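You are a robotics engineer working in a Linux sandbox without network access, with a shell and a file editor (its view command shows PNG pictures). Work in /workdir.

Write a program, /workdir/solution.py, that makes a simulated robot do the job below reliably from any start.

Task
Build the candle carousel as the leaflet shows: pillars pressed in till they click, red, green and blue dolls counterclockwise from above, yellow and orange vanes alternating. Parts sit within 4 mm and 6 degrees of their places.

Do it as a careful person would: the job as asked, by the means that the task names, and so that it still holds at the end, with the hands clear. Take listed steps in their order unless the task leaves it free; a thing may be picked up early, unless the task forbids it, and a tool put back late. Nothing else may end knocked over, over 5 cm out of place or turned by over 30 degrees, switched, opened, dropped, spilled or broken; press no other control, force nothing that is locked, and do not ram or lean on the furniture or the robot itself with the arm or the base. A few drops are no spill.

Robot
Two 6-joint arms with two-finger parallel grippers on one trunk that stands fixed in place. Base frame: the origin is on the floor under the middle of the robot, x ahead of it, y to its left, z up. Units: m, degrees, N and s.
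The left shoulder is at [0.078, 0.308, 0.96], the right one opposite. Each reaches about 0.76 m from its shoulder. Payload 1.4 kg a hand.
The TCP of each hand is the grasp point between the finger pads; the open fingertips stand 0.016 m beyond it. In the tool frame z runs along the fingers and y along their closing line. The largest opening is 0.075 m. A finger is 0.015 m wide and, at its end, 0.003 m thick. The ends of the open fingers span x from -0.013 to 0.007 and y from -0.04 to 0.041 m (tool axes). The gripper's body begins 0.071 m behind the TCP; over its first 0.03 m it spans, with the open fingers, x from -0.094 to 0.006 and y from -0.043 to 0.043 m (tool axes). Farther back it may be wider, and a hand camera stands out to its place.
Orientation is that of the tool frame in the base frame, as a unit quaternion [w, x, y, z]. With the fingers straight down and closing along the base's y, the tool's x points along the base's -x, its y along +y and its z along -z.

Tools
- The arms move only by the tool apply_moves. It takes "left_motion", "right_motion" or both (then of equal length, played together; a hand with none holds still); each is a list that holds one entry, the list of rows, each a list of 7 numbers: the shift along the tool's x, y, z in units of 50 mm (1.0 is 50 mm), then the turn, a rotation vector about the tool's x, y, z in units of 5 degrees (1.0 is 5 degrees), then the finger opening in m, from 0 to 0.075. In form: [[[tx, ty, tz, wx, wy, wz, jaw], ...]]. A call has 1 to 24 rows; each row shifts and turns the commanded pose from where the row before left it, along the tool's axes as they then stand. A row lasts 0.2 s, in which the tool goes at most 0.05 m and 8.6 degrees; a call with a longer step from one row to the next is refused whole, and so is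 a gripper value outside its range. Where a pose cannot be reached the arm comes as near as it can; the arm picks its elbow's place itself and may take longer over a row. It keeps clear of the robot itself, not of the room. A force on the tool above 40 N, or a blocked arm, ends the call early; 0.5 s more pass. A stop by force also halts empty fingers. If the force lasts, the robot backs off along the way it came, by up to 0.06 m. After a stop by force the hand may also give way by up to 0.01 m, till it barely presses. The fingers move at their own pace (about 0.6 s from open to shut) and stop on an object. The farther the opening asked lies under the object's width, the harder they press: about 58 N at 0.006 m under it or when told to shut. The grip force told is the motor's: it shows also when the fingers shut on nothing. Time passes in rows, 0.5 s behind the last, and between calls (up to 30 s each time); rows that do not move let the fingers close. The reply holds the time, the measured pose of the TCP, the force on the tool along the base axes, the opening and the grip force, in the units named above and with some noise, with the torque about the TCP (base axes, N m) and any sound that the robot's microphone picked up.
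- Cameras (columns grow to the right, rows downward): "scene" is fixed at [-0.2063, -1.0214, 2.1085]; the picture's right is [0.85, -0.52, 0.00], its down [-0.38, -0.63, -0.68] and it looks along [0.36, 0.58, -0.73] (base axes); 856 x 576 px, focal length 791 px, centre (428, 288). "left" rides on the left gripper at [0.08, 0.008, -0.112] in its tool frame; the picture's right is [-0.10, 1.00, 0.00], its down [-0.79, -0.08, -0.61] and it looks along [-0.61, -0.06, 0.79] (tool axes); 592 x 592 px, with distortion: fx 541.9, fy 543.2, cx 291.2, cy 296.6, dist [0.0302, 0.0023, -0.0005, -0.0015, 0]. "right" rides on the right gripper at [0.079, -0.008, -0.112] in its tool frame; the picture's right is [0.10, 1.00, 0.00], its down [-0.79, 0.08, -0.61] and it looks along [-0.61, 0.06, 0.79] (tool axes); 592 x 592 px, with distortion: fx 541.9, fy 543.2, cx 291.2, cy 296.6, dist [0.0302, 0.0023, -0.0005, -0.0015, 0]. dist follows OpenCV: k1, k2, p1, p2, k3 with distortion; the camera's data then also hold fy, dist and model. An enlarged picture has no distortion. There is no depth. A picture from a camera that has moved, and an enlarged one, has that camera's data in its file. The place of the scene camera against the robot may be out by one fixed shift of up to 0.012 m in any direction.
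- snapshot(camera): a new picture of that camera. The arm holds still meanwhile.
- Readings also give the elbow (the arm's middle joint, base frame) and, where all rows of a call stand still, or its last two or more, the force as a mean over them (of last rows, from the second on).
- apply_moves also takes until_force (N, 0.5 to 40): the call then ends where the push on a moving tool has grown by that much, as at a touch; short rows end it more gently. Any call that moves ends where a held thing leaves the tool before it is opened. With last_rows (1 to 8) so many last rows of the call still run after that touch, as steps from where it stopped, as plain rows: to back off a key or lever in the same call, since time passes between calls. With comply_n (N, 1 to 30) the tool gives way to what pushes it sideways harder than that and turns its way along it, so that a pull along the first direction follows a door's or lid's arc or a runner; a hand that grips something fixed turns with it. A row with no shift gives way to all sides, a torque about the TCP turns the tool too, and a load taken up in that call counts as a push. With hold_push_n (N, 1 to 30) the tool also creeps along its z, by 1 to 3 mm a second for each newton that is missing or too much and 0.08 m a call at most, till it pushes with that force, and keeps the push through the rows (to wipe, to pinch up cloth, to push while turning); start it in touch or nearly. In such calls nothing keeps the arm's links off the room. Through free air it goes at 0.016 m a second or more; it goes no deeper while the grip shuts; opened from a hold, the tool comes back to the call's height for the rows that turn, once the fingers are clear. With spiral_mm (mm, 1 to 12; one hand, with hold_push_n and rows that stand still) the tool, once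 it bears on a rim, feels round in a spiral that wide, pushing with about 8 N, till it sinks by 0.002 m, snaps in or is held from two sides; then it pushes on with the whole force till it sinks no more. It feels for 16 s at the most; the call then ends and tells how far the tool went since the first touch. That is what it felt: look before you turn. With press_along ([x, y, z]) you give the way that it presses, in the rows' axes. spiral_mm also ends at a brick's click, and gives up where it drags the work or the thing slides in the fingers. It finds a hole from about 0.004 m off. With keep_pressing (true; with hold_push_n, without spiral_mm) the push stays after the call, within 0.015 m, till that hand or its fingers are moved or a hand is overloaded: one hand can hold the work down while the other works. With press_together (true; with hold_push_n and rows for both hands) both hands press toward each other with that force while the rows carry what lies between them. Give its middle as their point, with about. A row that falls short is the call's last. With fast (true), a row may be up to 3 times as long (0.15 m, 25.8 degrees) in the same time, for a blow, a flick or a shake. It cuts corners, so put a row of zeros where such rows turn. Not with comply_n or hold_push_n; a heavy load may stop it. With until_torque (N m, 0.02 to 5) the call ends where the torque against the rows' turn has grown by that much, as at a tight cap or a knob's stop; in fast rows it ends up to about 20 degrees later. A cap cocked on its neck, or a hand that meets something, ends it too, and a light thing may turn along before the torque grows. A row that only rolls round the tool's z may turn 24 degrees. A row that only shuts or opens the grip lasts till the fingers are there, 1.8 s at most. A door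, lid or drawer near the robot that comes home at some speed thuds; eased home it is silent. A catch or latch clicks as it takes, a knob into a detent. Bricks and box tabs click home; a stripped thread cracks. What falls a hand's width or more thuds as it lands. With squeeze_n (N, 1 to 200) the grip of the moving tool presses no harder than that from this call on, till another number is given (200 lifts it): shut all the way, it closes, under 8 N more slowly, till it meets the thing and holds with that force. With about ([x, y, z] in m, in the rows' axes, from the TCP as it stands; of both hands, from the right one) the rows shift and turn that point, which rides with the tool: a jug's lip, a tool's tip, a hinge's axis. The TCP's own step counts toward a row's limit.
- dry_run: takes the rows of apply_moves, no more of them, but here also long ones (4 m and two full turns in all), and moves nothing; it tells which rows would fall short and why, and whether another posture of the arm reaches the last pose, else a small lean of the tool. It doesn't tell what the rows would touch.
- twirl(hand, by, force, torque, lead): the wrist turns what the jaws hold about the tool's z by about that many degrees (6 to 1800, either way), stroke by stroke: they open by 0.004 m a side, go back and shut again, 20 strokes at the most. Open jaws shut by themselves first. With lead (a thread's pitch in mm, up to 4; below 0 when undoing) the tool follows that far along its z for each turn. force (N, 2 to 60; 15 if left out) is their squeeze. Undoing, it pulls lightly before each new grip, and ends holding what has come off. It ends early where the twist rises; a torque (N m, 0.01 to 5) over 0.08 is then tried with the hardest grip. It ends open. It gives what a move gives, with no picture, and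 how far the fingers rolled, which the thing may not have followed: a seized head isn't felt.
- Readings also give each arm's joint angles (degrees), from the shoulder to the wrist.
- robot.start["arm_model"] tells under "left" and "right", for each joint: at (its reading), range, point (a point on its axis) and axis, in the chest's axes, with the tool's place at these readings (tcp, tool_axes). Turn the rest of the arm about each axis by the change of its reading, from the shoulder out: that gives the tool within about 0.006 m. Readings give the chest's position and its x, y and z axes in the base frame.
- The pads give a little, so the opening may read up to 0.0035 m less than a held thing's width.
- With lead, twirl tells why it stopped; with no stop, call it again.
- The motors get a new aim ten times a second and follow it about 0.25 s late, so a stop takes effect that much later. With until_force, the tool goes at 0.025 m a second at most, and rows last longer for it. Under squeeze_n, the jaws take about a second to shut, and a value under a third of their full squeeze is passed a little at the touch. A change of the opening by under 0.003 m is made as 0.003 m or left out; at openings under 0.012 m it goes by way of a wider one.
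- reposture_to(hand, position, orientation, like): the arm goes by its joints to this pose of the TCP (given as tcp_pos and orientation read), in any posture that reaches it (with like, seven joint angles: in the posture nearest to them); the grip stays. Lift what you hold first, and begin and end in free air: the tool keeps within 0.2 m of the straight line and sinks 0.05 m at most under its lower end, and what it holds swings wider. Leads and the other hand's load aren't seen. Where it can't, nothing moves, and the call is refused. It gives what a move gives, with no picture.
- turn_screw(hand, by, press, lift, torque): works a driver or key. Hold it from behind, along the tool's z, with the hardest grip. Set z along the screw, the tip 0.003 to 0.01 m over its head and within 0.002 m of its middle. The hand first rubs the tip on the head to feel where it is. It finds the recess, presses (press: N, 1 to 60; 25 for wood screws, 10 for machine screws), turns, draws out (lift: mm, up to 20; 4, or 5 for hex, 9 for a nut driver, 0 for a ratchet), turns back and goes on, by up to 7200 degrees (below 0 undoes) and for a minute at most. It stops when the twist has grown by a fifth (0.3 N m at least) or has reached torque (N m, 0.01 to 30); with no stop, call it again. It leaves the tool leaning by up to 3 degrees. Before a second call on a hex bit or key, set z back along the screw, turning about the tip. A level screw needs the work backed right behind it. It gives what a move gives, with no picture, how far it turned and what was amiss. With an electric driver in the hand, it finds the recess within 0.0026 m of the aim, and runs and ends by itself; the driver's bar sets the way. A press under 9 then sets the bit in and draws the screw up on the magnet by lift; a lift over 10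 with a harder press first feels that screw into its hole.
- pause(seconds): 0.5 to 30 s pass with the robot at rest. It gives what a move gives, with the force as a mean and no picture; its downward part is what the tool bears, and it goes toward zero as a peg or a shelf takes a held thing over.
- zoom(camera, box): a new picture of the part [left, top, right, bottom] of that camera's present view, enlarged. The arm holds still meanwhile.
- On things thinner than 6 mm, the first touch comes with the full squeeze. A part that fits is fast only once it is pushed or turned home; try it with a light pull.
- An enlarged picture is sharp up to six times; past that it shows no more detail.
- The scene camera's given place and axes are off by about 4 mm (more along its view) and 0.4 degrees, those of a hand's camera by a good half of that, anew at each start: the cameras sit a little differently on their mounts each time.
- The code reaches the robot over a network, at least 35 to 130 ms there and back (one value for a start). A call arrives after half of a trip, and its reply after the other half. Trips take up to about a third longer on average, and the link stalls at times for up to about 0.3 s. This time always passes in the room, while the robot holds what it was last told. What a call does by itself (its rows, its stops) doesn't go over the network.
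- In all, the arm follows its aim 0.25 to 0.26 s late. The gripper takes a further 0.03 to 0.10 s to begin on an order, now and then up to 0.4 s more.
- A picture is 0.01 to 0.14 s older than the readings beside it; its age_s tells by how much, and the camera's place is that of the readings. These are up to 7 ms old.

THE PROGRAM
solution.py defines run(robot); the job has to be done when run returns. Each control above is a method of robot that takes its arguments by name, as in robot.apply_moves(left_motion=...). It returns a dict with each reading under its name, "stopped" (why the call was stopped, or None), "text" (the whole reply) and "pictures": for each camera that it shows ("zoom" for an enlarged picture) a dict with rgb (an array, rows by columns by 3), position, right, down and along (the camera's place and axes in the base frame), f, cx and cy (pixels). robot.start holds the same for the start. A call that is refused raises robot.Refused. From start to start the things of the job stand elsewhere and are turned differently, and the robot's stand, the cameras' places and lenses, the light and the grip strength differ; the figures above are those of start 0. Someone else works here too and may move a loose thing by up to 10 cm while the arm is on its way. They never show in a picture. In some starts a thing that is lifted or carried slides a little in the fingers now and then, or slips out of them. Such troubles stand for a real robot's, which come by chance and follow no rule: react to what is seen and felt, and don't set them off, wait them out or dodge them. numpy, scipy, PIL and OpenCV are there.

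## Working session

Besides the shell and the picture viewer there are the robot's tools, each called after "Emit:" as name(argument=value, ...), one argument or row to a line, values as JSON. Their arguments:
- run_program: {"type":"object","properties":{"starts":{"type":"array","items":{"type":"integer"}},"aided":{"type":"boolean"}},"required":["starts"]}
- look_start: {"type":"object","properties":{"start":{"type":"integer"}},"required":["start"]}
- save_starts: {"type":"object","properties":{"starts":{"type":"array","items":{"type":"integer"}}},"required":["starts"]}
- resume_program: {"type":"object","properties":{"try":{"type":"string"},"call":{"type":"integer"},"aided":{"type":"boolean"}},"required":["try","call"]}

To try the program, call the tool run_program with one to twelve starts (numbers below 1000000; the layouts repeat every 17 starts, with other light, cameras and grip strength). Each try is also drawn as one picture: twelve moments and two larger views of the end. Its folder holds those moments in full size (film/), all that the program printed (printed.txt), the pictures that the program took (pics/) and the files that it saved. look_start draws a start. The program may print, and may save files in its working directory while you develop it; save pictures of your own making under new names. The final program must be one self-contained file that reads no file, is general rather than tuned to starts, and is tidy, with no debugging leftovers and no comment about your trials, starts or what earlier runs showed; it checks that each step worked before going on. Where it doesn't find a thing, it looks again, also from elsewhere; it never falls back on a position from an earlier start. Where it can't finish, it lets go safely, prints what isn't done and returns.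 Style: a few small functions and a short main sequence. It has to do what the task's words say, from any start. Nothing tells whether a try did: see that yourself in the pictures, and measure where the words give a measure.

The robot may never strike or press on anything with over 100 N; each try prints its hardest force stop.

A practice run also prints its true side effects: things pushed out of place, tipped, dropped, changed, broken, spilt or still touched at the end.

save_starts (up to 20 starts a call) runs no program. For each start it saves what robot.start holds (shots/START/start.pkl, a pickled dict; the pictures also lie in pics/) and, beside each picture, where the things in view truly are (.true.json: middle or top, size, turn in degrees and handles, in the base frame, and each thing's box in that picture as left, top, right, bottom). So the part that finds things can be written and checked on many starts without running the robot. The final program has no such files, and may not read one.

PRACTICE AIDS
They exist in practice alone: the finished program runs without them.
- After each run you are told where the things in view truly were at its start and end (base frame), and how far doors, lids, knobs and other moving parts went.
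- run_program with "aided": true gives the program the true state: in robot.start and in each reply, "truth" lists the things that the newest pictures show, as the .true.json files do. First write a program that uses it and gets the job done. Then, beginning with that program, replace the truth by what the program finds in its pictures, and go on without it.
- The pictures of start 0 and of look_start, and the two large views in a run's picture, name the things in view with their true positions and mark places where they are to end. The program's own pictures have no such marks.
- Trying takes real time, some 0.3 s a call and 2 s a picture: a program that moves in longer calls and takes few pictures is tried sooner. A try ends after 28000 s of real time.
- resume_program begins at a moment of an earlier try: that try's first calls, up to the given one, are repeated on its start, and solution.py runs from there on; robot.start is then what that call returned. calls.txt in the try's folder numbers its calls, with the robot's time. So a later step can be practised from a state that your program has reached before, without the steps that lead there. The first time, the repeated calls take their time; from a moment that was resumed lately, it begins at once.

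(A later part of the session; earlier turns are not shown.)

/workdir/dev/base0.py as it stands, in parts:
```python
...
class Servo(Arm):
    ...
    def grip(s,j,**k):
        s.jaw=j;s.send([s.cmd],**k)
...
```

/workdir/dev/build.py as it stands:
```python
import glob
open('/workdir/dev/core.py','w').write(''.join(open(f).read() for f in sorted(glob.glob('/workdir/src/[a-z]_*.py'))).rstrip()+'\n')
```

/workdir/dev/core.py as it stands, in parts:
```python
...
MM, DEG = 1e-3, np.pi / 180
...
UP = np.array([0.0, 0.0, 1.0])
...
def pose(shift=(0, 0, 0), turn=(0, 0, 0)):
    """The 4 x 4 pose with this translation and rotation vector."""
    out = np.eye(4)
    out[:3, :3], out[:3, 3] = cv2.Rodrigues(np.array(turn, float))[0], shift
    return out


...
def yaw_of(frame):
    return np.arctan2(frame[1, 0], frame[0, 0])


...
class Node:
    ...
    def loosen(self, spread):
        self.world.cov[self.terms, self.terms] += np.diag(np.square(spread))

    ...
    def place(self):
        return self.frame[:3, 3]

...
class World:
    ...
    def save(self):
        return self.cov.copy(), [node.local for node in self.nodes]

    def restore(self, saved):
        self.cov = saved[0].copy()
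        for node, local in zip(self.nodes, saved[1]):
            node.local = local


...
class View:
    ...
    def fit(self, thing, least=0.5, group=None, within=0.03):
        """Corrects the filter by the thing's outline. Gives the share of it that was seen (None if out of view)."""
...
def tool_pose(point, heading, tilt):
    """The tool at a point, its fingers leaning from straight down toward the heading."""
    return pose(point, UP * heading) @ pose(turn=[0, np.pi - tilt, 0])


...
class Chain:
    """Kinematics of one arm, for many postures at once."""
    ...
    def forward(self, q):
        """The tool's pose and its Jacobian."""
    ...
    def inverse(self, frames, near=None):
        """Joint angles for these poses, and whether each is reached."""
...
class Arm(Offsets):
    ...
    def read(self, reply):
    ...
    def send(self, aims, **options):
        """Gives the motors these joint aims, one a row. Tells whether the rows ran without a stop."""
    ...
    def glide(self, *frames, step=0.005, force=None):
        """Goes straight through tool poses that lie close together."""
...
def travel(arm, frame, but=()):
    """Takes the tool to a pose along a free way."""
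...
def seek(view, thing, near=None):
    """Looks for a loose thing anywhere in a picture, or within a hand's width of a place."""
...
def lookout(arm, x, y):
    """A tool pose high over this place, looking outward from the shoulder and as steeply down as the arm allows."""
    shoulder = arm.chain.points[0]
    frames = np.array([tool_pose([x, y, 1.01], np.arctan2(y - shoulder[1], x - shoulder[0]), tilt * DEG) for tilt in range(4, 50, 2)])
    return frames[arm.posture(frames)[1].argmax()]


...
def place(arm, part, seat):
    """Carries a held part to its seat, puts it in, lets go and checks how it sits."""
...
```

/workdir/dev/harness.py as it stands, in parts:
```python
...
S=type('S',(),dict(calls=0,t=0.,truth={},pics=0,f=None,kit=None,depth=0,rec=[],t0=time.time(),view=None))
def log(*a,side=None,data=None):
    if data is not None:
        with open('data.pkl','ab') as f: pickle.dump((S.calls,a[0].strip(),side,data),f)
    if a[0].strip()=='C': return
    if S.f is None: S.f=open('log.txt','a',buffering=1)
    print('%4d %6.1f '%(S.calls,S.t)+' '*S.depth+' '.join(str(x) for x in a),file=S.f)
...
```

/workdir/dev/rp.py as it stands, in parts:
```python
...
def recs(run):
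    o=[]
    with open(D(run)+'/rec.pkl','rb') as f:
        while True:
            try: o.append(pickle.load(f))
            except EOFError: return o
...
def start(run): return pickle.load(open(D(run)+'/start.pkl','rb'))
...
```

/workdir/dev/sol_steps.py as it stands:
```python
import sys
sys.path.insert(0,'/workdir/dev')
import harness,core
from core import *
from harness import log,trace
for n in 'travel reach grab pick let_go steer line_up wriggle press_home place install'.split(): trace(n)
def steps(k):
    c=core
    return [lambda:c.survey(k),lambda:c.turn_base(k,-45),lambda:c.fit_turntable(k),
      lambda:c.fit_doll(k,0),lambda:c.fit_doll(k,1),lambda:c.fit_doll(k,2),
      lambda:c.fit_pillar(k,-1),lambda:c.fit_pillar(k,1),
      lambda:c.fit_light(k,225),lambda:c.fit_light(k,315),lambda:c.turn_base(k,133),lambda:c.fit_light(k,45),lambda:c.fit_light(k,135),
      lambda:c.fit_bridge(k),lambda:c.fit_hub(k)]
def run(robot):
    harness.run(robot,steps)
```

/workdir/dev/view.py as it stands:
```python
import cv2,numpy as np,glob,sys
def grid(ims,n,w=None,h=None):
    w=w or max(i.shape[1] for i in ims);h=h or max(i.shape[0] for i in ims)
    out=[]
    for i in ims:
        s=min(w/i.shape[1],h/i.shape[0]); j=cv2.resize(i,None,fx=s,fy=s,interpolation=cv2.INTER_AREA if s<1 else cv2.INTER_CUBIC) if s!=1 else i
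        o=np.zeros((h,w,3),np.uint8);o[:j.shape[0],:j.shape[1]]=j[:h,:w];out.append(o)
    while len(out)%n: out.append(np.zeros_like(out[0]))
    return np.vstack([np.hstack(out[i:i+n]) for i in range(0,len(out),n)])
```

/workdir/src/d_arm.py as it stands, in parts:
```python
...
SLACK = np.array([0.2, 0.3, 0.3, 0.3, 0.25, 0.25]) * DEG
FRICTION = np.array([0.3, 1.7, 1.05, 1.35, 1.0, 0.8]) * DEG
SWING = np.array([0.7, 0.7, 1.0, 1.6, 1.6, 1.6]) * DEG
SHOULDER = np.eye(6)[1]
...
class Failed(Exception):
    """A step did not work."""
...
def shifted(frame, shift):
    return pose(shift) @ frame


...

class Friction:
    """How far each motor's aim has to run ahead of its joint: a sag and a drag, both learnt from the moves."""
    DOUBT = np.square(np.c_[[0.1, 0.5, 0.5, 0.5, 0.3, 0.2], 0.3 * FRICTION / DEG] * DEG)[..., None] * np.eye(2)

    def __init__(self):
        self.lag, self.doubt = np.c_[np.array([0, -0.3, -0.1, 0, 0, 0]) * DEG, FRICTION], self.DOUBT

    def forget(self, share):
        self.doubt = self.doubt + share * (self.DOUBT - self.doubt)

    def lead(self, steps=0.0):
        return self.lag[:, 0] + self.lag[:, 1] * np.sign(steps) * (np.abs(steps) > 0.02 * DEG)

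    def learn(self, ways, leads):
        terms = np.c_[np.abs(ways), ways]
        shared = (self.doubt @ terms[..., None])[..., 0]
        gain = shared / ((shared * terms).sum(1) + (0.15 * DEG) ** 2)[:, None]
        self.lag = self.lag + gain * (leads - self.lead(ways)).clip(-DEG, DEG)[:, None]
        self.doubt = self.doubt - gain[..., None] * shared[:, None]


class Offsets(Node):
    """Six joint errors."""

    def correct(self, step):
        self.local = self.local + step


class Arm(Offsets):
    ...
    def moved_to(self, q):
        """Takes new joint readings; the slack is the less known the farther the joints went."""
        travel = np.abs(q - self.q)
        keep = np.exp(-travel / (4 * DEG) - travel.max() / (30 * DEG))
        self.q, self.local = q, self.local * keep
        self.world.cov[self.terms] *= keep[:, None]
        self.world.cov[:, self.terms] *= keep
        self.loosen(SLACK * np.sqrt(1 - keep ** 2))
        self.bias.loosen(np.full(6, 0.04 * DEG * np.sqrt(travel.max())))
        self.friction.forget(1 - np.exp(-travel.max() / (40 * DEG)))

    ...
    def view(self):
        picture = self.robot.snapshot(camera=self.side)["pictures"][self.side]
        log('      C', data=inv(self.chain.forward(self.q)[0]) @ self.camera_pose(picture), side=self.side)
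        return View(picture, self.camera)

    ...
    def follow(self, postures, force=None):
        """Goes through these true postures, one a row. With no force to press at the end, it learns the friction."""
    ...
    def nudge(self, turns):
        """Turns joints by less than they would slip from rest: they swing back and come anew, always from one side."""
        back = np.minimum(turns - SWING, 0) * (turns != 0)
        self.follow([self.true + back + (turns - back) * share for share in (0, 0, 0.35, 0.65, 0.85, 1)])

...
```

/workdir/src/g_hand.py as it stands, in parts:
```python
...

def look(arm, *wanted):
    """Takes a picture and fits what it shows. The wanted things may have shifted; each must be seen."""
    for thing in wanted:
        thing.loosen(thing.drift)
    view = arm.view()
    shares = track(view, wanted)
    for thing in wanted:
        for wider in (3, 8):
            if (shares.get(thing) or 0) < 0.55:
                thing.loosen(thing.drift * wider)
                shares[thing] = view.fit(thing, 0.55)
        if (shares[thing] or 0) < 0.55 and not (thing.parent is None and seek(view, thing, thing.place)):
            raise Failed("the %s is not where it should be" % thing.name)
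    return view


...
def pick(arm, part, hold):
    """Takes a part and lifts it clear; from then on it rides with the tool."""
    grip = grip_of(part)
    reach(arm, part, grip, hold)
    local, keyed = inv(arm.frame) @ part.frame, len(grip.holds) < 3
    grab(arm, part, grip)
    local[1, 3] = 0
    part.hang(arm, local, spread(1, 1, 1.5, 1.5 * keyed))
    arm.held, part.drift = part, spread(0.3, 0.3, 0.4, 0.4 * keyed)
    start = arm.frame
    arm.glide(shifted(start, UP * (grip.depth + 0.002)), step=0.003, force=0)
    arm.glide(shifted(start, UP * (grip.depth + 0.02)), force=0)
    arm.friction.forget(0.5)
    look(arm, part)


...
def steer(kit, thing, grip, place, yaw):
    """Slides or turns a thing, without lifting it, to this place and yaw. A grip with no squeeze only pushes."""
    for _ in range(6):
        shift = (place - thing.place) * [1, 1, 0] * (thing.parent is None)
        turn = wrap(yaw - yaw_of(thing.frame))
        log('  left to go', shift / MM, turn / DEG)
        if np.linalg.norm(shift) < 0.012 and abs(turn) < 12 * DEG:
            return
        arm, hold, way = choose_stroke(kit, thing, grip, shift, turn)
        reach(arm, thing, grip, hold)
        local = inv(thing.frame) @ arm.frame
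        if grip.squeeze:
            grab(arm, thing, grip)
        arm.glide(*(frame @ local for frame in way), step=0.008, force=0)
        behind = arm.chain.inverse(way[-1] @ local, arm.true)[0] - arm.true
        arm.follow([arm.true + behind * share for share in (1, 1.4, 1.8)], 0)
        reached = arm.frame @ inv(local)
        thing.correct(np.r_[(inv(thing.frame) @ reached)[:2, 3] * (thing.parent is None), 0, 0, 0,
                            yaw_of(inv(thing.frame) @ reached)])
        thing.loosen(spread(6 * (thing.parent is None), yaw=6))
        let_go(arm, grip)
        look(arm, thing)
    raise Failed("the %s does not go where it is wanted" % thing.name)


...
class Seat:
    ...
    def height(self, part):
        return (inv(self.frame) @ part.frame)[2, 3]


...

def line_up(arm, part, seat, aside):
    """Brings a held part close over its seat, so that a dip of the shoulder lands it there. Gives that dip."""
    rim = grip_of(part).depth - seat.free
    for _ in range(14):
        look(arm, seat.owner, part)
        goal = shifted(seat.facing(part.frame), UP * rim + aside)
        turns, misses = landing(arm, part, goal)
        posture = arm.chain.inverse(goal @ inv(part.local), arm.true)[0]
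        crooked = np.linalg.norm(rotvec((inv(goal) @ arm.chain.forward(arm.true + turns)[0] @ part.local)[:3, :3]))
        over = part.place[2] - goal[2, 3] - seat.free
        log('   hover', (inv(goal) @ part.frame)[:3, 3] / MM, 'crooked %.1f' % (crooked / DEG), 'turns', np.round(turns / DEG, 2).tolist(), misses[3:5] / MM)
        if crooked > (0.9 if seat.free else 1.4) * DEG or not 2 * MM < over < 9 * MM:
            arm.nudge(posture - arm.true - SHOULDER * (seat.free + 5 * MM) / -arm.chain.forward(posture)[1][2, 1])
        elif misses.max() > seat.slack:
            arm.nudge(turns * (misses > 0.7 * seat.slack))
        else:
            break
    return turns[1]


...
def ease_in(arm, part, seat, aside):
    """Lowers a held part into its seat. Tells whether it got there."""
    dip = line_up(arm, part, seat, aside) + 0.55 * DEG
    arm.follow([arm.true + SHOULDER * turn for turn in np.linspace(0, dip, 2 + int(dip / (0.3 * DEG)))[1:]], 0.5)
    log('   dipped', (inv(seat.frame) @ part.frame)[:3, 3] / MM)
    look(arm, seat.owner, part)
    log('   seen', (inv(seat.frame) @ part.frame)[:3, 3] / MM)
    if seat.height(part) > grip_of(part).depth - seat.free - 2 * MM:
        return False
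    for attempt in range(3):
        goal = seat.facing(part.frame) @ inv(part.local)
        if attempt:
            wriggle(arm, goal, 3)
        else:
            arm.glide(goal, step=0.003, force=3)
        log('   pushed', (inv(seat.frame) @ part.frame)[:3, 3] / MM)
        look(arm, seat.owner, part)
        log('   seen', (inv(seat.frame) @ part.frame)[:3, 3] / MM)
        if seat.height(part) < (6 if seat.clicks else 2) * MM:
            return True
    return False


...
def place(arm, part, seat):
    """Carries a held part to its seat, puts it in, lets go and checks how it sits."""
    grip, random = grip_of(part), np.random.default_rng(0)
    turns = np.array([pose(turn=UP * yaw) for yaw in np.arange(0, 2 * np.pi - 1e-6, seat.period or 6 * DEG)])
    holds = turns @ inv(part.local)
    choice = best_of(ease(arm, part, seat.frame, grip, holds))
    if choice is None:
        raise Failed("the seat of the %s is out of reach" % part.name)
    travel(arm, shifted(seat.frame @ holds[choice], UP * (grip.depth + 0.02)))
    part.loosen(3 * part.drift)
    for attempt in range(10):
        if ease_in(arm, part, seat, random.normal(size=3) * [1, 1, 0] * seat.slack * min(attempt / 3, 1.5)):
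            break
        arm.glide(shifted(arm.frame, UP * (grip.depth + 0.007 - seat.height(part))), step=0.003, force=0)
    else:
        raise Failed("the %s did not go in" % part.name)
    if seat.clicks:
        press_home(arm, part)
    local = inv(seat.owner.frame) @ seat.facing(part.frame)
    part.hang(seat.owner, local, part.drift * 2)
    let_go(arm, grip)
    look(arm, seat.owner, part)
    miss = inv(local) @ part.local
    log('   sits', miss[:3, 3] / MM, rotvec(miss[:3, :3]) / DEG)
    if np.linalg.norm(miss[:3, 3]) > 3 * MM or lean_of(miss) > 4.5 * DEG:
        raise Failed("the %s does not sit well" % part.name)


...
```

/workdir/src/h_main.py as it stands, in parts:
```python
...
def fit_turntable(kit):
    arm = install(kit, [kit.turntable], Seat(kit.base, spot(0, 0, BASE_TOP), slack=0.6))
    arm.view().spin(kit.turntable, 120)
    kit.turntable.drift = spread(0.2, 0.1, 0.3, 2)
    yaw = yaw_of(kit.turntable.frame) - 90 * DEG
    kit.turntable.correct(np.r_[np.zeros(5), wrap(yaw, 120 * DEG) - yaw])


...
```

```bash
cd /workdir/dev; cat > aim.py <<'E'
from rp import *
np.set_printoptions(precision=2,linewidth=200)
def series(run,side):
    ch=Chain(start(run),side);s=start(run);q=np.radians(s[side+'_joint angles'])[JOINTS];T=ch.forward(q)[0];a=q;o=[]
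    for n,name,k,r in recs(run):
        if name=='apply_moves' and side+'_motion' in k:
            for row in k[side+'_motion'][0]:
                T=T@pose(np.array(row[:3])*.05,np.array(row[3:6])*5*DEG);a=ch.inverse(T,a)[0]
            q=np.radians(r[side+'_joint angles'])[JOINTS];F,J=ch.forward(q)
            tau=J.T@np.r_[r[side+'_force'],r[side+'_torque']]
            o.append((n,(a-q)/DEG,-tau/STIFFNESS/DEG,q/DEG,k[side+'_motion'][0]))
    return o
if __name__=='__main__':
  for n,d,t,q,_ in series(sys.argv[1],'right')[10:122:3]: print(n,'book',d[1:5],'torq',t[1:5],'diff',(t-d)[:5])
E
python3 aim.py 015_start13
```

```text
11 book [ 0.29 -0.16  1.19  1.19] torq [-0.15 -0.27 -0.67  0.63] diff [ 0.   -0.44 -0.12 -1.86 -0.56]
14 book [ 0.29 -0.16  0.89  1.29] torq [-0.54 -0.77 -1.92  1.15] diff [-0.26 -0.82 -0.61 -2.81 -0.14]
17 book [ 0.29 -0.06  0.99  1.09] torq [-0.65 -1.25 -3.57  1.07] diff [-0.14 -0.94 -1.19 -4.57 -0.02]
20 book [ 0.29 -0.06  1.09  1.29] torq [0.39 0.42 1.12 0.79] diff [-0.01  0.1   0.48  0.02 -0.49]
23 book [ 0.29 -0.06  0.99  1.39] torq [-0.29 -0.24 -0.25  0.12] diff [ 0.09 -0.58 -0.19 -1.25 -1.27]
26 book [0.29 0.04 0.79 1.19] torq [-0.28 -0.67 -1.96  0.28] diff [ 0.14 -0.56 -0.71 -2.75 -0.91]
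29 book [0.19 0.14 1.09 1.19] torq [0.13 0.27 1.01 1.13] diff [-0.12 -0.05  0.13 -0.08 -0.06]
32 book [0.19 0.24 0.89 1.29] torq [-0.18 -0.3  -0.65  0.1 ] diff [ 0.15 -0.37 -0.55 -1.54 -1.18]
35 book [0.19 0.24 0.69 1.39] torq [-0.54 -1.08 -3.19  1.39] diff [-0.24 -0.72 -1.32 -3.88  0.  ]
38 book [0.19 0.24 0.69 1.39] torq [ 0.07 -0.33 -1.32  0.33] diff [ 0.04 -0.12 -0.57 -2.02 -1.05]
41 book [0.19 0.24 0.89 1.19] torq [-0.2  -0.45 -1.3   0.56] diff [-0.02 -0.38 -0.69 -2.2  -0.63]
44 book [0.19 0.24 0.59 1.09] torq [-0.08 -0.54 -1.91  0.23] diff [ 0.18 -0.27 -0.78 -2.5  -0.86]
47 book [0.19 0.34 0.29 1.29] torq [-0.44 -0.83 -2.41  0.82] diff [ 0.03 -0.62 -1.17 -2.71 -0.46]
50 book [0.19 0.34 0.59 1.09] torq [-0.05 -0.76 -2.88  0.83] diff [-0.   -0.24 -1.11 -3.48 -0.25]
53 book [0.09 0.34 0.99 1.49] torq [-0.06 -0.14 -0.27  0.84] diff [-0.2  -0.14 -0.48 -1.26 -0.64]
56 book [0.09 0.44 0.99 0.99] torq [0.3  0.51 1.7  0.91] diff [-0.06  0.21  0.07  0.71 -0.08]
59 book [ 0.19 -0.46 -0.17 -0.14] torq [-0.26 -0.48 -1.5   0.45] diff [-0.26 -0.45 -0.03 -1.33  0.59]
62 book [ 0.19 -0.36 -0.07 -0.14] torq [-1.37 -1.87 -4.73 -0.72] diff [ 0.4  -1.55 -1.51 -4.66 -0.59]
65 book [ 0.19 -0.76 -0.07  0.06] torq [ 0.13  0.37  1.26 -0.25] diff [-0.01 -0.06  1.13  1.33 -0.31]
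68 book [ 0.29 -0.86  0.13  0.26] torq [-0.81 -0.43 -0.12 -0.79] diff [ 0.36 -1.09  0.43 -0.25 -1.05]
71 book [ 0.39 -1.36  0.63  0.36] torq [ 0.14  1.04  3.96 -0.59] diff [ 0.25 -0.24  2.4   3.33 -0.96]
74 book [ 0.39 -1.66  0.53  0.36] torq [-0.18  0.19  1.15 -0.27] diff [ 0.23 -0.57  1.84  0.62 -0.64]
77 book [ 0.49 -1.66  0.73  0.56] torq [0.41 1.14 3.75 0.83] diff [-0.34 -0.08  2.8   3.03  0.26]
80 book [ 0.59 -1.76  0.43  0.66] torq [0.28 0.95 3.24 0.59] diff [-0.27 -0.3   2.71  2.81 -0.07]
83 book [ 0.59 -2.16  1.13  0.56] torq [-0.12  0.57  2.57 -0.35] diff [ 0.05 -0.71  2.73  1.44 -0.91]
86 book [ 0.69 -2.16  0.93  0.56] torq [-0.65 -0.19  0.65  0.5 ] diff [-0.13 -1.34  1.97 -0.28 -0.07]
89 book [ 0.79 -2.66  1.33  0.56] torq [-0.01  0.51  2.09 -0.51] diff [ 0.3  -0.8   3.16  0.76 -1.07]
92 book [ 0.79 -2.66  1.43  0.86] torq [ 0.35  0.81  2.59 -0.26] diff [ 0.26 -0.44  3.47  1.16 -1.13]
95 book [ 0.89 -2.56  1.03  0.96] torq [-0.74 -0.19  0.79  0.1 ] diff [ 0.1  -1.63  2.37 -0.24 -0.86]
98 book [ 0.89 -2.56  1.43  0.96] torq [-0.29  0.47  2.58  0.67] diff [-0.14 -1.17  3.02  1.15 -0.3 ]
101 book [ 0.89 -2.56  1.03  0.86] torq [-0.39 -0.11  0.39 -0.21] diff [ 0.28 -1.28  2.44 -0.64 -1.08]
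104 book [ 0.99 -2.56  1.53  0.96] torq [0.19 0.65 2.33 1.12] diff [-0.26 -0.79  3.21  0.8   0.16]
107 book [ 0.99 -2.66  2.59  2.09] torq [0.08 0.9  3.56 0.9 ] diff [-0.14 -0.91  3.56  0.97 -1.19]
110 book [ 1.09 -3.46  3.09  1.89] torq [-0.05  0.82  3.5   0.96] diff [-0.1  -1.13  4.28  0.41 -0.93]
113 book [ 1.19 -3.76  3.59  2.09] torq [1.19 2.57 8.   0.13] diff [ 0.21  0.01  6.33  4.4  -1.95]
116 book [ 1.29 -4.86  4.29  2.19] torq [1.04 2.88 9.43 0.78] diff [-0.16 -0.24  7.74  5.14 -1.41]
119 book [ 1.39 -4.96  4.29  2.39] torq [0.5  2.11 7.45 0.98] diff [-0.26 -0.89  7.06  3.15 -1.41]
122 book [ 1.49 -5.26  1.55  0.36] torq [-0.27  0.8   3.49 -0.21] diff [-0.26 -1.76  6.06  1.94 -0.56]
```

```bash
cd /workdir/dev; cat > aim.py <<'E'
from rp import *
np.set_printoptions(precision=2,linewidth=200)
def series(run,side,step):
    ch=Chain(start(run),side);s=start(run);q=np.radians(s[side+'_joint angles'])[JOINTS];T=ch.forward(q)[0];a=q;o=[]
    for n,name,k,r in recs(run):
        if name=='apply_moves' and side+'_motion' in k:
            for row in k[side+'_motion'][0]: T=step(T,np.array(row[:6]))
            q=np.radians(r[side+'_joint angles'])[JOINTS];F,J=ch.forward(q);a=ch.inverse(T,q)[0]
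            o.append((n,(a-q)/DEG,(T[:3,3]-F[:3,3])*1e3))
    return o
P=lambda r:pose(r[:3]*.05,r[3:]*5*DEG)
H={'plain':lambda T,r:T@P(r),'r2':lambda T,r:T@P(r.round(2)),'r3':lambda T,r:T@P(r.round(3)),
 'after':lambda T,r:T@pose(turn=r[3:]*5*DEG)@pose(r[:3]*.05),'mid':lambda T,r:T@pose(turn=r[3:]*2.5*DEG)@pose(r[:3]*.05,r[3:]*2.5*DEG)}
if __name__=='__main__':
  for run in('015_start13','015_start0'):
   for h,f in H.items():
    o=series(run,'right',f);print(run,h,*[o[i][1] for i in(8,55,103,118)])
E
python3 aim.py
```

```text
015_start13 plain [-0.02  0.43 -0.86 -0.7  -0.99  0.04] [-0.01  0.09  0.44  0.99  0.99  0.04] [-0.01  0.99 -2.56  1.53  0.96  0.04] [ 0.09  1.39 -4.96  4.29  2.39  0.04]
015_start13 r2 [ 0.08  0.27 -0.29 -1.2  -0.76  0.11] [ 0.88 -0.5  -0.    1.04  1.89  0.2 ] [ 5.02 -2.15  0.62 -0.36  4.4   4.65] [ 2.04  3.02 -8.44  5.75  2.1   1.41]
015_start13 r3 [-0.02  0.49 -0.97 -0.63 -0.97  0.04] [-0.04  0.46 -0.16  1.26  1.02 -0.01] [-0.01  1.76 -3.41  1.72  1.08 -0.07] [ 0.28  2.15 -5.82  4.49  2.74 -0.03]
015_start13 after [ 5.5  -4.35  3.42 -0.46  2.27  4.5 ] [  9.45 -18.31 -13.02  32.96   6.22   7.93] [ 28.52 -28.55 -57.9   47.7   22.16  18.34] [ 27.37 -33.85 -47.18  39.57  22.46  16.99]
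015_start13 mid [ 2.69 -2.02  1.39 -0.66  0.61  2.24] [  4.09 -12.76   0.33  13.9    3.26   3.46] [ 10.68 -11.09 -61.96  47.7    7.08   8.83] [ 11.26 -13.37 -61.15  49.6    8.65   9.31]
015_start0 plain [-0.04  0.05 -0.23  1.19  0.96 -0.02] [ 0.06 -0.05  0.07  1.49  1.16 -0.02] [ 0.06  0.65 -2.03  0.42  0.12  0.08] [ 0.16  0.95 -2.93  2.09  1.56  0.08]
015_start0 r2 [-0.12 -0.16  0.54  0.33  0.8  -0.01] [ 1.1  -0.83  0.88  1.01  1.89  0.49] [ 1.6   2.02 -8.23  4.15  1.42  1.75] [ -1.16  10.53 -21.41  12.31   0.03  -1.45]
015_start0 r3 [-0.02  0.11 -0.33  1.22  0.96 -0.03] [ 0.    0.02  0.03  1.46  1.09 -0.13] [-0.08  0.91 -1.99  0.01 -0.04 -0.14] [ 0.24  1.26 -2.88  1.55  1.65 -0.03]
015_start0 after [ 1.04 -0.25 -5.94  7.17  1.56  0.87] [  3.72 -10.4  -28.09  39.98   3.17   3.03] [ 19.21 -26.15 -63.29  47.    14.98  11.4 ] [ 20.01 -27.22 -62.63  47.4   16.54  11.7 ]
015_start0 mid [ 0.5  -0.16 -2.99  4.14  1.26  0.42] [ 1.7  -9.9  -5.54 16.92  2.06  1.35] [  8.62 -12.41 -66.47  47.     5.26   6.95] [  9.26 -14.14 -65.81  47.4    6.94   7.4 ]
```

```bash
cd /workdir/dev; python3 - <<'E'
from aim import *
for run in('015_start13','015_start0'):
  o=series(run,'right',H['plain'])
  for j in(1,2,3,4): print(run,'j',j+1,' '.join('%d'%round(-x[1][j]*10)+('|' if i%16==15 else '') for i,x in enumerate(o[10:122])))
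  print({tuple(r['text'].split('\n')[19:]) for n,nm,k,r in recs(run)[10:120]}.__len__(), {l[:60] for n,nm,k,r in recs(run) for l in r['text'].split('\n') if not l.startswith(('left','right','time','chest'))})
E
```

```text
015_start13 j 2 -3 -3 -3 -3 -3 -3 -3 -3 -3 -3 -3 -3 -3 -3 -3 -3| -2 -2 -2 -2 -2 -2 -2 -2 -2 -2 -2 -2 -2 -2 -2 -2| -2 -2 -2 -2 -2 -2 -2 -2 -1 -1 -1 -1 -1 -1 -2 -1| -2 -2 -2 -2 -2 -2 -2 -2 -2 -3 -3 -3 -4 -4 -4 -4| -4 -5 -5 -5 -5 -6 -6 -6 -6 -7 -7 -7 -8 -8 -8 -8| -8 -8 -9 -9 -9 -9 -9 -9 -9 -9 -9 -9 -9 -10 -10 -10| -10 -10 -11 -11 -11 -12 -12 -13 -13 -13 -14 -14 -14 -15 -15 -15|
015_start13 j 3 2 2 2 2 2 2 1 1 1 1 1 1 1 0 0 0| -1 -1 -1 -2 -2 -2 -2 -2 -2 -2 -2 -2 -2 -2 -2 -2| -2 -2 -2 -3 -3 -3 -3 -3 -3 -3 -3 -3 -4 -4 5 5| 5 5 4 4 4 7 8 8 7 9 9 9 14 14 17 17| 17 17 17 18 17 18 21 21 22 22 22 22 22 23 27 27| 27 27 27 27 26 26 26 26 26 26 26 26 26 26 26 26| 27 28 31 35 35 38 38 40 47 49 49 49 50 51 53 53|
015_start13 j 4 -12 -7 -10 -9 -10 -6 -10 -10 -12 -11 -10 -8 -10 -11 -10 -8| -3 -3 -11 -3 -5 -9 -9 -8 -7 -12 -9 -7 -11 -8 -9 -13| -3 -6 -5 -2 -3 -10 -11 -6 -10 -5 -10 -2 0 -10 -19 3| 2 3 1 1 2 3 1 -1 -1 -1 -2 -2 -6 -3 -6 -5| -1 -1 -7 -7 -3 -4 -8 -7 -11 -8 -7 -9 -10 -7 -13 -18| -10 -14 -14 -10 -10 -11 -12 -14 -10 -14 -10 -14 -9 -15 -14 -20| -26 -26 -28 -31 -30 -33 -36 -39 -41 -43 -40 -40 -43 -38 -40 -15|
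015_start13 j 5 -12 -12 -13 -13 -12 -12 -11 -14 -15 -13 -13 -13 -14 -10 -11 -12| -9 -13 -12 -13 -14 -13 -14 -12 -14 -12 -14 -14 -14 -11 -12 -12| -13 -11 -13 -10 -13 -12 -12 -11 -13 -11 -15 -11 -9 -10 -11 2| 1 2 3 1 -1 -2 -1 -2 0 -3 -4 -4 -4 -4 -6 -4| -5 -5 -6 -6 -7 -7 -6 -6 -6 -7 -5 -6 -6 -6 -6 -8| -9 -9 -9 -8 -10 -8 -9 -10 -9 -10 -9 -10 -9 -10 -11 -20| -21 -16 -20 -19 -18 -20 -21 -21 -21 -22 -23 -24 -24 -25 -22 -4|
2 set()
015_start0 j 2 0 0 0 0 0 0 0 0 0 0 0 0 0 0 0 0| 0 0 0 0 0 1 1 1 0 1 1 0 0 0 0 0| 0 1 1 0 1 1 1 1 1 1 1 1 1 1 2 1| 1 2 1 2 1 1 1 1 1 1 0 0 0 -1 -1 -1| -1 -2 -2 -2 -2 -2 -3 -3 -3 -4 -4 -4 -4 -5 -5 -5| -5 -5 -6 -5 -6 -6 -6 -6 -6 -6 -6 -6 -6 -6 -6 -6| -6 -6 -7 -7 -7 -7 -7 -8 -8 -8 -8 -8 -9 -9 -9 -9|
015_start0 j 3 3 3 3 3 3 3 3 3 3 3 3 2 2 2 2 2| 2 2 1 1 1 1 1 1 1 0 1 1 1 1 1 1| 1 1 1 1 0 0 0 0 0 0 0 0 -1 -1 -1 -1| -1 -1 1 0 3 6 6 6 7 12 12 13 13 17 17 18| 18 18 18 18 18 18 18 18 19 19 19 19 20 20 22 22| 21 21 22 22 22 22 22 21 21 21 21 20 20 20 20 20| 20 20 20 21 21 25 25 25 26 27 28 28 29 32 32 32|
015_start0 j 4 -20 -14 -13 -10 -16 -10 -10 -12 -15 -15 -11 -8 -7 -10 -10 -11| -9 -10 -7 -7 -14 -4 -8 -7 -11 -8 -10 -12 -12 -12 -12 -11| -9 -10 -9 -10 -10 -11 -11 -9 -9 -11 -15 -13 -10 -15 -1 0| -3 -1 -7 1 -3 -5 -6 -7 -6 -5 -3 -7 -11 -11 -7 -10| -10 -6 -8 -8 -6 -7 -5 -8 -5 -5 -8 -8 -7 -8 -12 -7| -5 -8 -11 -8 -6 -4 -6 0 -6 -8 -3 -3 -4 -4 -17 -15| -16 -18 -16 -21 -21 -22 -18 -22 -22 -23 -21 -20 -21 -21 -2 -1|
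015_start0 j 5 -13 -13 -9 -12 -12 -13 -13 -12 -12 -13 -13 -13 -9 -10 -12 -15| -10 -11 -9 -11 -11 -12 -12 -10 -9 -12 -10 -12 -12 -11 -11 -11| -12 -11 -13 -10 -10 -12 -13 -12 -12 -11 -9 -10 -12 -12 3 1| 1 3 1 3 0 1 1 2 3 2 2 1 2 2 2 2| 1 1 2 3 2 2 0 0 0 0 0 0 0 0 -4 -3| -3 -4 -4 -1 -1 -2 -2 -3 -1 -1 -2 -3 -3 -1 -12 -12| -12 -15 -13 -13 -13 -12 -11 -13 -14 -14 -15 -16 -16 -18 -2 0|
2 set()
```

```bash
cd /workdir; cat > solution.py <<'E'
import sys
sys.path.insert(0,'/workdir/dev')
import harness,core,pickle
from core import *
from harness import log
def exp(kit):
    out=[];a=kit.right;a.jaw=.03;r=a.robot
    a.glide(lookout(a,*a.place[:2]),step=.03)
    travel(a,tool_pose([.49,0.02,.95],42*DEG,36*DEG));q0=a.q.copy()
    log(r.dry_run(right_motion=[[[0,0,0,0,0,0,.03]]]))
    log(r.dry_run(right_motion=[[[0,0,8,0,0,0,.03]]]))
    def absolute(q):
        F=a.chain.forward(q)[0];x,y,z,w=Rotation.from_matrix(F[:3,:3]).as_quat()
        t=harness.S.t;rep=r.reposture_to(hand='right',position=F[:3,3].tolist(),orientation=[w,x,y,z]);a.read(rep);a.aim=q;a.commanded=F;return rep['time']-t
    def probe(tag):
        o=[]
        for s in(1,-1):
            a.send([q0-s*4*DEG*np.array([.4,1,1,1,1,1])*[1,.8,-.8,1,1,1]]*2+[q0]*3);o.append((a.q-q0)/DEG)
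        log(tag,(np.mean(o,0)*100).round(),((o[1]-o[0])*50).round())
    m=np.array([0,0,0,1,1,0.])*DEG
    probe('first');probe('again')
    for tag,rows in(('zero',[0]*12),('crawlup',list(np.linspace(0,1,9)[1:])+[0]),('crawldown',[1]+list(np.linspace(1,0,9)[1:])),('jump',[1,0]),('dith',[3,-3,2,-2,1,-1,0])):
        for k in range(10): a.send([q0+m*x for x in rows])
        probe(tag)
    for k in range(8):
        a.send([q0-3*m]*2);t=absolute(q0+m);log('abs %.1f'%t,((a.q-q0)/DEG*100).round())
    probe('end')
def run(robot):
    harness.run(robot,lambda kit:[lambda:exp(kit)])
E
```

```text
(no output)
```

Emit:
run_program(
  starts=[13],
)

```text
start 13: the program ran to its end; ended at 10 s after 4 calls; force stops 0; side effects: none; picture: runs/016_start13/film.png
truly, at the start (base frame, m): carousel base middle [0.522, 0.037, 0.75], turned -92.0 degrees; doll turntable middle [0.406, 0.416, 0.834], turned -77.0 degrees; red carousel doll middle [0.507, 0.221, 0.773], turned -84.0 degrees; green carousel doll middle [0.526, 0.342, 0.773], turned -90.0 degrees; blue carousel doll middle [0.525, 0.27, 0.773], turned -88.0 degrees; carousel bridge middle [0.615, 0.285, 0.747], turned -57.0 degrees; rotor hub middle [0.574, 0.489, 0.762], turned -86.0 degrees; yellow vane middle [0.419, -0.173, 0.766], turned 7.0 degrees; orange vane middle [0.425, -0.223, 0.766], turned 7.0 degrees; yellow vane middle [0.444, -0.372, 0.766], turned 7.0 degrees; orange vane middle [0.431, -0.273, 0.766], turned 7.0 degrees; yellow vane middle [0.45, -0.421, 0.766], turned 7.0 degrees; orange vane middle [0.437, -0.322, 0.766], turned 7.0 degrees; tea light middle [0.512, -0.126, 0.748], turned -94.0 degrees; tea light middle [0.517, -0.2, 0.748], turned -58.0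 degrees; tea light middle [0.611, -0.177, 0.748], turned -128.0 degrees
truly, at the end (base frame, m): carousel base middle [0.522, 0.037, 0.75], turned -92.0 degrees; doll turntable middle [0.406, 0.416, 0.834], turned -77.0 degrees; red carousel doll middle [0.507, 0.221, 0.773], turned -84.0 degrees; green carousel doll middle [0.526, 0.342, 0.773], turned -90.0 degrees; blue carousel doll middle [0.525, 0.27, 0.773], turned -88.0 degrees; carousel bridge middle [0.615, 0.285, 0.747], turned -57.0 degrees; rotor hub middle [0.574, 0.489, 0.762], turned -86.0 degrees; yellow vane middle [0.419, -0.173, 0.766], turned 7.0 degrees; orange vane middle [0.425, -0.223, 0.766], turned 7.0 degrees; yellow vane middle [0.444, -0.372, 0.766], turned 7.0 degrees; orange vane middle [0.431, -0.273, 0.766], turned 7.0 degrees; yellow vane middle [0.45, -0.421, 0.766], turned 7.0 degrees; orange vane middle [0.437, -0.322, 0.766], turned 7.0 degrees; tea light middle [0.512, -0.126, 0.748], turned -94.0 degrees; tea light middle [0.517, -0.2, 0.748], turned -58.0 degrees; tea light middle [0.611, -0.177, 0.748], turned -128.0 degrees
le "solution.py", line 10, in exp
    log(r.dry_run(right_motion=[[[0,0,0,0,0,0,.03]]]))
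    ~~~^^^^^^^^^^^^^^^^^^^^^^^^^^^^^^^^^^^^^^^^^^^^^^^
  File "/workdir/dev/harness.py", line 13, in log
    if a[0].strip()=='C': return
       ^^^^^^^^^^
AttributeError: 'dict' object has no attribute 'strip'
```

```bash
cd /workdir; cut -c1-700 runs/016_start13/log.txt
```

```text
   1    3.0       J [ -2 -70  12 -41   1 -22] [-1 -1 -1 -1  0  1] None
   3    9.5       J [  3 -48  74 -16   5  -2] [ 1  1 -1 -1 -1 -1] None
   4    9.5 Traceback (most recent call last):
  File "/workdir/dev/harness.py", line 101, in run
    step();checkpoint(kit,k+1)
    ~~~~^^
  File "solution.py", line 29, in <lambda>
    harness.run(robot,lambda kit:[lambda:exp(kit)])
                                         ~~~^^^^^
  File "solution.py", line 10, in exp
    log(r.dry_run(right_motion=[[[0,0,0,0,0,0,.03]]]))
    ~~~^^^^^^^^^^^^^^^^^^^^^^^^^^^^^^^^^^^^^^^^^^^^^^^
  File "/workdir/dev/harness.py", line 13, in log
    if a[0].strip()=='C': return
       ^^^^^^^^^^
AttributeError: 'dict' object has no attribute 'strip'
```

```bash
cd /workdir; sed -i "s/if a\[0\].strip()=='C': return/if str(a[0]).strip()=='C': return/" dev/harness.py; python3 - <<'E'
import sys;sys.path.insert(0,'/workdir/dev')
from rp import *
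print(recs('016_start13')[-1][3])
E
```

```text
{'stopped': None, 'text': 'every row is in reach', 'every row is in reach': ''}
```

Emit:
run_program(
  starts=[13],
)

```text
start 13: the program ran to its end; ended at 160 s after 88 calls; force stops 0; side effects: none; picture: runs/017_start13/film.png
truly, at the start (base frame, m): carousel base middle [0.522, 0.037, 0.75], turned -92.0 degrees; doll turntable middle [0.406, 0.416, 0.834], turned -77.0 degrees; red carousel doll middle [0.507, 0.221, 0.773], turned -84.0 degrees; green carousel doll middle [0.526, 0.342, 0.773], turned -90.0 degrees; blue carousel doll middle [0.525, 0.27, 0.773], turned -88.0 degrees; carousel bridge middle [0.615, 0.285, 0.747], turned -57.0 degrees; rotor hub middle [0.574, 0.489, 0.762], turned -86.0 degrees; yellow vane middle [0.419, -0.173, 0.766], turned 7.0 degrees; orange vane middle [0.425, -0.223, 0.766], turned 7.0 degrees; yellow vane middle [0.444, -0.372, 0.766], turned 7.0 degrees; orange vane middle [0.431, -0.273, 0.766], turned 7.0 degrees; yellow vane middle [0.45, -0.421, 0.766], turned 7.0 degrees; orange vane middle [0.437, -0.322, 0.766], turned 7.0 degrees; tea light middle [0.512, -0.126, 0.748], turned -94.0 degrees; tea light middle [0.517, -0.2, 0.748], turned -58.0 degrees; tea light middle [0.611, -0.177, 0.748], turned -128.0 degrees
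truly, at the end (base frame, m): carousel base middle [0.522, 0.037, 0.75], turned -92.0 degrees; doll turntable middle [0.406, 0.416, 0.834], turned -77.0 degrees; red carousel doll middle [0.507, 0.221, 0.773], turned -84.0 degrees; green carousel doll middle [0.526, 0.342, 0.773], turned -90.0 degrees; blue carousel doll middle [0.525, 0.27, 0.773], turned -88.0 degrees; carousel bridge middle [0.615, 0.285, 0.747], turned -57.0 degrees; rotor hub middle [0.574, 0.489, 0.762], turned -86.0 degrees; yellow vane middle [0.419, -0.173, 0.766], turned 7.0 degrees; orange vane middle [0.425, -0.223, 0.766], turned 7.0 degrees; yellow vane middle [0.444, -0.372, 0.766], turned 7.0 degrees; orange vane middle [0.431, -0.273, 0.766], turned 7.0 degrees; yellow vane middle [0.45, -0.421, 0.766], turned 7.0 degrees; orange vane middle [0.437, -0.322, 0.766], turned 7.0 degrees; tea light middle [0.512, -0.126, 0.748], turned -94.0 degrees; tea light middle [0.517, -0.2, 0.748], turned -58.0 degrees; tea light middle [0.611, -0.177, 0.748], turned -128.0 degrees
ok t=160
```

```bash
cd /workdir; cut -c1-500 runs/017_start13/log.txt
```

```text
   1    3.0       J [  0 -52   4 -29  10 -11] [-1 -1 -1 -1  0  1] None
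   3    9.5       J [  4 -85 152 -85  14 -22] [ 1  1 -1 -1 -1 -1] None
   4    9.5 {'stopped': None, 'text': 'every row is in reach', 'every row is in reach': '', 'pictures': {}}
   5    9.5 {'stopped': None, 'text': 'right hand would fall short: row 1 (row 1: the arm is stretched; short by 0.24 m and 0.0 degrees; no clear posture reaches the last pose from here)', 'right hand would fall short': 'row 1 (row 1: the arm is stretched; short by 0.24 m and 0.0 degrees; no clear posture reaches the last pose from here)', 'pictures': {}}
   7   12.8 first [ -3.  -0. 113. -34.   1. -15.] [  30.   74. -149.  136.  130.   75.]
   9   15.9 again [ -1.  25.  -8.   4.   4. -10.] [  35.   98. -101.   95.  145.   80.]
  21   48.9 zero [-26.   6.  41. -25. -20. -20.] [  18.   96. -130.  115.  109.   80.]
  33   76.1 crawlup [-10.  15.  65.  17. -23.  15.] [ 26. 116. -67.  90. 125.  85.]
  45  103.0 crawldown [ -0.  36. -12.   0.   5.  -0.] [  20.  101. -151.  143.  115.   80.]
  57  116.0 jump [  9.  52. -88.  70.  10.  10.] [  31.  103. -131.  127.  110.   80.]
  69  141.1 dith [ -10.   53. -109.   92.   15.  -15.] [  19.   96. -169.  150.  115.   75.]
  71  142.9 abs 0.8 [  14.  152. -121.   18.  -51.   50.]
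  73  144.8 abs 0.8 [ 11. 143. -29. -81. -60.  50.]
  75  146.6 abs 0.8 [ 11. 143. -31. -23. -60.  50.]
  77  148.4 abs 0.8 [  7. 140. -29. -69. -69.  50.]
  79  150.2 abs 0.8 [ 12. 138. -31. -40. -61.  50.]
  81  151.9 abs 0.8 [ 11. 134. -25. -67. -70.  50.]
  83  153.9 abs 0.8 [ 12. 135. -30. -52. -50.  50.]
  85  155.7 abs 0.8 [ 10. 133. -29. -20. -60.  50.]
  87  158.8 end [16. 12. 12. 10. 30. 10.] [  38.   90. -113.  127.  129.   90.]
  88  159.9 CHECKPOINT 1 real 187 cpu 1 pics 0
```

```bash
cd /workdir; python3 - <<'E'
p='src/d_arm.py';s=open(p).read()
s=s.replace("FRICTION = np.array([0.3, 1.7, 1.05, 1.35, 1.0, 0.8]) * DEG","FRICTION = np.array([0.3, 1.4, 1.2, 1.15, 1.0, 0.8]) * DEG")
s=s.replace("SWING = np.array([0.7, 0.7, 1.0, 1.6, 1.6, 1.6]) * DEG","SWING = np.array([0.7, 1.1, 1.5, 1.8, 1.6, 1.4]) * DEG")
a=s.index('class Friction:');b=s.index('class Offsets(Node):')
s=s[:a]+'''class Friction:
    """How far each motor's aim has to run ahead of its joint: a sag that wanders and a drag, learnt from the moves."""
    WANDER, SCATTER = np.array([0.02, 0.06, 0.13, 0.1, 0.04, 0.02]) * DEG, np.array([0.08, 0.15, 0.25, 0.25, 0.12, 0.12]) * DEG

    def __init__(self):
        self.lag, self.doubt = np.c_[np.zeros(6), FRICTION], np.zeros((6, 2, 2))
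        self.forget(20, 0.2)

    def forget(self, moves, share=0.0):
        self.doubt = self.doubt + np.c_[moves * self.WANDER ** 2, (share * FRICTION) ** 2][..., None] * np.eye(2)

    def lead(self, steps=0.0):
        return self.lag[:, 0] + self.lag[:, 1] * np.sign(steps) * (np.abs(steps) > 0.02 * DEG)

    def learn(self, ways, leads):
        terms = np.c_[np.abs(ways), ways]
        shared = (self.doubt @ terms[..., None])[..., 0]
        gain = shared / ((shared * terms).sum(1) + self.SCATTER ** 2)[:, None]
        self.lag = self.lag + gain * (leads - self.lead(ways)).clip(-1.5 * DEG, 1.5 * DEG)[:, None]
        self.lag[:, 1] = self.lag[:, 1].clip(0.6 * FRICTION, 1.4 * FRICTION)
        self.doubt = self.doubt - gain[..., None] * shared[:, None]


'''+s[b:]
s=s.replace("self.friction.forget(1 - np.exp(-travel.max() / (40 * DEG)))","self.friction.forget(1 + travel.max() / (5 * DEG), 0.1 * np.sqrt(travel.max()))")
s=s.replace("for share in (0, 0, 0.35, 0.65, 0.85, 1)])","for share in (0, 0, 0.35, 0.7, 1)])")
open(p,'w').write(s)
p='src/g_hand.py';s=open(p).read()
s=s.replace("arm.friction.forget(0.5)","arm.friction.forget(5)")
s=s.replace('''        for wider in (3, 8):
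            if (shares.get(thing) or 0) < 0.55:
                thing.loosen(thing.drift * wider)
                shares[thing] = view.fit(thing, 0.55)
        if (shares[thing] or 0) < 0.55 and not (thing.parent is None and seek(view, thing, thing.place)):
            raise Failed("the %s is not where it should be" % thing.name)
''','''        if not (shares[thing] or 0) >= 0.55 and not refit(view, thing):
            raise Failed("the %s is not where it should be" % thing.name)
''')
s=s.replace('''def look(arm, *wanted):''','''def refit(view, thing):
    """Fits a thing that is not quite as expected, allowing it ever more to have shifted."""
    tries = []
    for wider in (0, 3, 8):
        before = view.world.save()
        thing.loosen(thing.drift * wider)
        tries.append(((view.fit(thing, 0.4) or 0) - 0.01 * wider, view.world.save()))
        view.world.restore(before)
    share, state = max(tries, key=lambda entry: entry[0])
    if share > 0.42:
        view.world.restore(state)
    return share > 0.42 or (thing.parent is None and seek(view, thing, thing.place))


def look(arm, *wanted):''')
s=s.replace("np.linalg.norm(shift) < 0.012 and","np.linalg.norm(shift) < 0.017 and")
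s=s.replace('''        if crooked > (0.9 if seat.free else 1.4) * DEG or not 2 * MM < over < 9 * MM:
            arm.nudge(posture - arm.true - SHOULDER * (seat.free + 5 * MM) / -arm.chain.forward(posture)[1][2, 1])
''','''        if crooked > (1 if seat.free else 1.5) * DEG or over > 14 * MM:
            arm.nudge(posture - arm.true - SHOULDER * (seat.free + 7 * MM) / -arm.chain.forward(posture)[1][2, 1])
        elif over < 2 * MM:
            dip(arm, -0.7 * DEG)
''')
s=s.replace('''def line_up(''','''def dip(arm, turn, force=None):
    """Lowers or raises the tool by the shoulder alone: the other joints stay stuck, so the way is known exactly."""
    arm.follow([arm.true + SHOULDER * part for part in np.linspace(0, turn, 2 + int(abs(turn) / (0.35 * DEG)))[1:]], force)


def line_up(''')
s=s.replace('''    dip = line_up(arm, part, seat, aside) + 0.55 * DEG
    arm.follow([arm.true + SHOULDER * turn for turn in np.linspace(0, dip, 2 + int(dip / (0.3 * DEG)))[1:]], 0.5)
''','''    dip(arm, line_up(arm, part, seat, aside) + 1.3 * DEG, 0)
''')
s=s.replace('''        arm.glide(shifted(arm.frame, UP * (grip.depth + 0.007 - seat.height(part))), step=0.003, force=0)
''','''        dip(arm, (grip.depth + 0.008 - seat.height(part)) / arm.chain.forward(arm.q)[1][2, 1])
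''')
open(p,'w').write(s)
p='src/h_main.py';s=open(p).read()
s=s.replace("yaw = yaw_of(kit.turntable.frame) - 90 * DEG","yaw = yaw_of(kit.turntable.frame) - 145 * DEG")
open(p,'w').write(s)
E
cp dev/sol_steps.py solution.py; cd dev; python3 build.py
```

```text
(no output)
```

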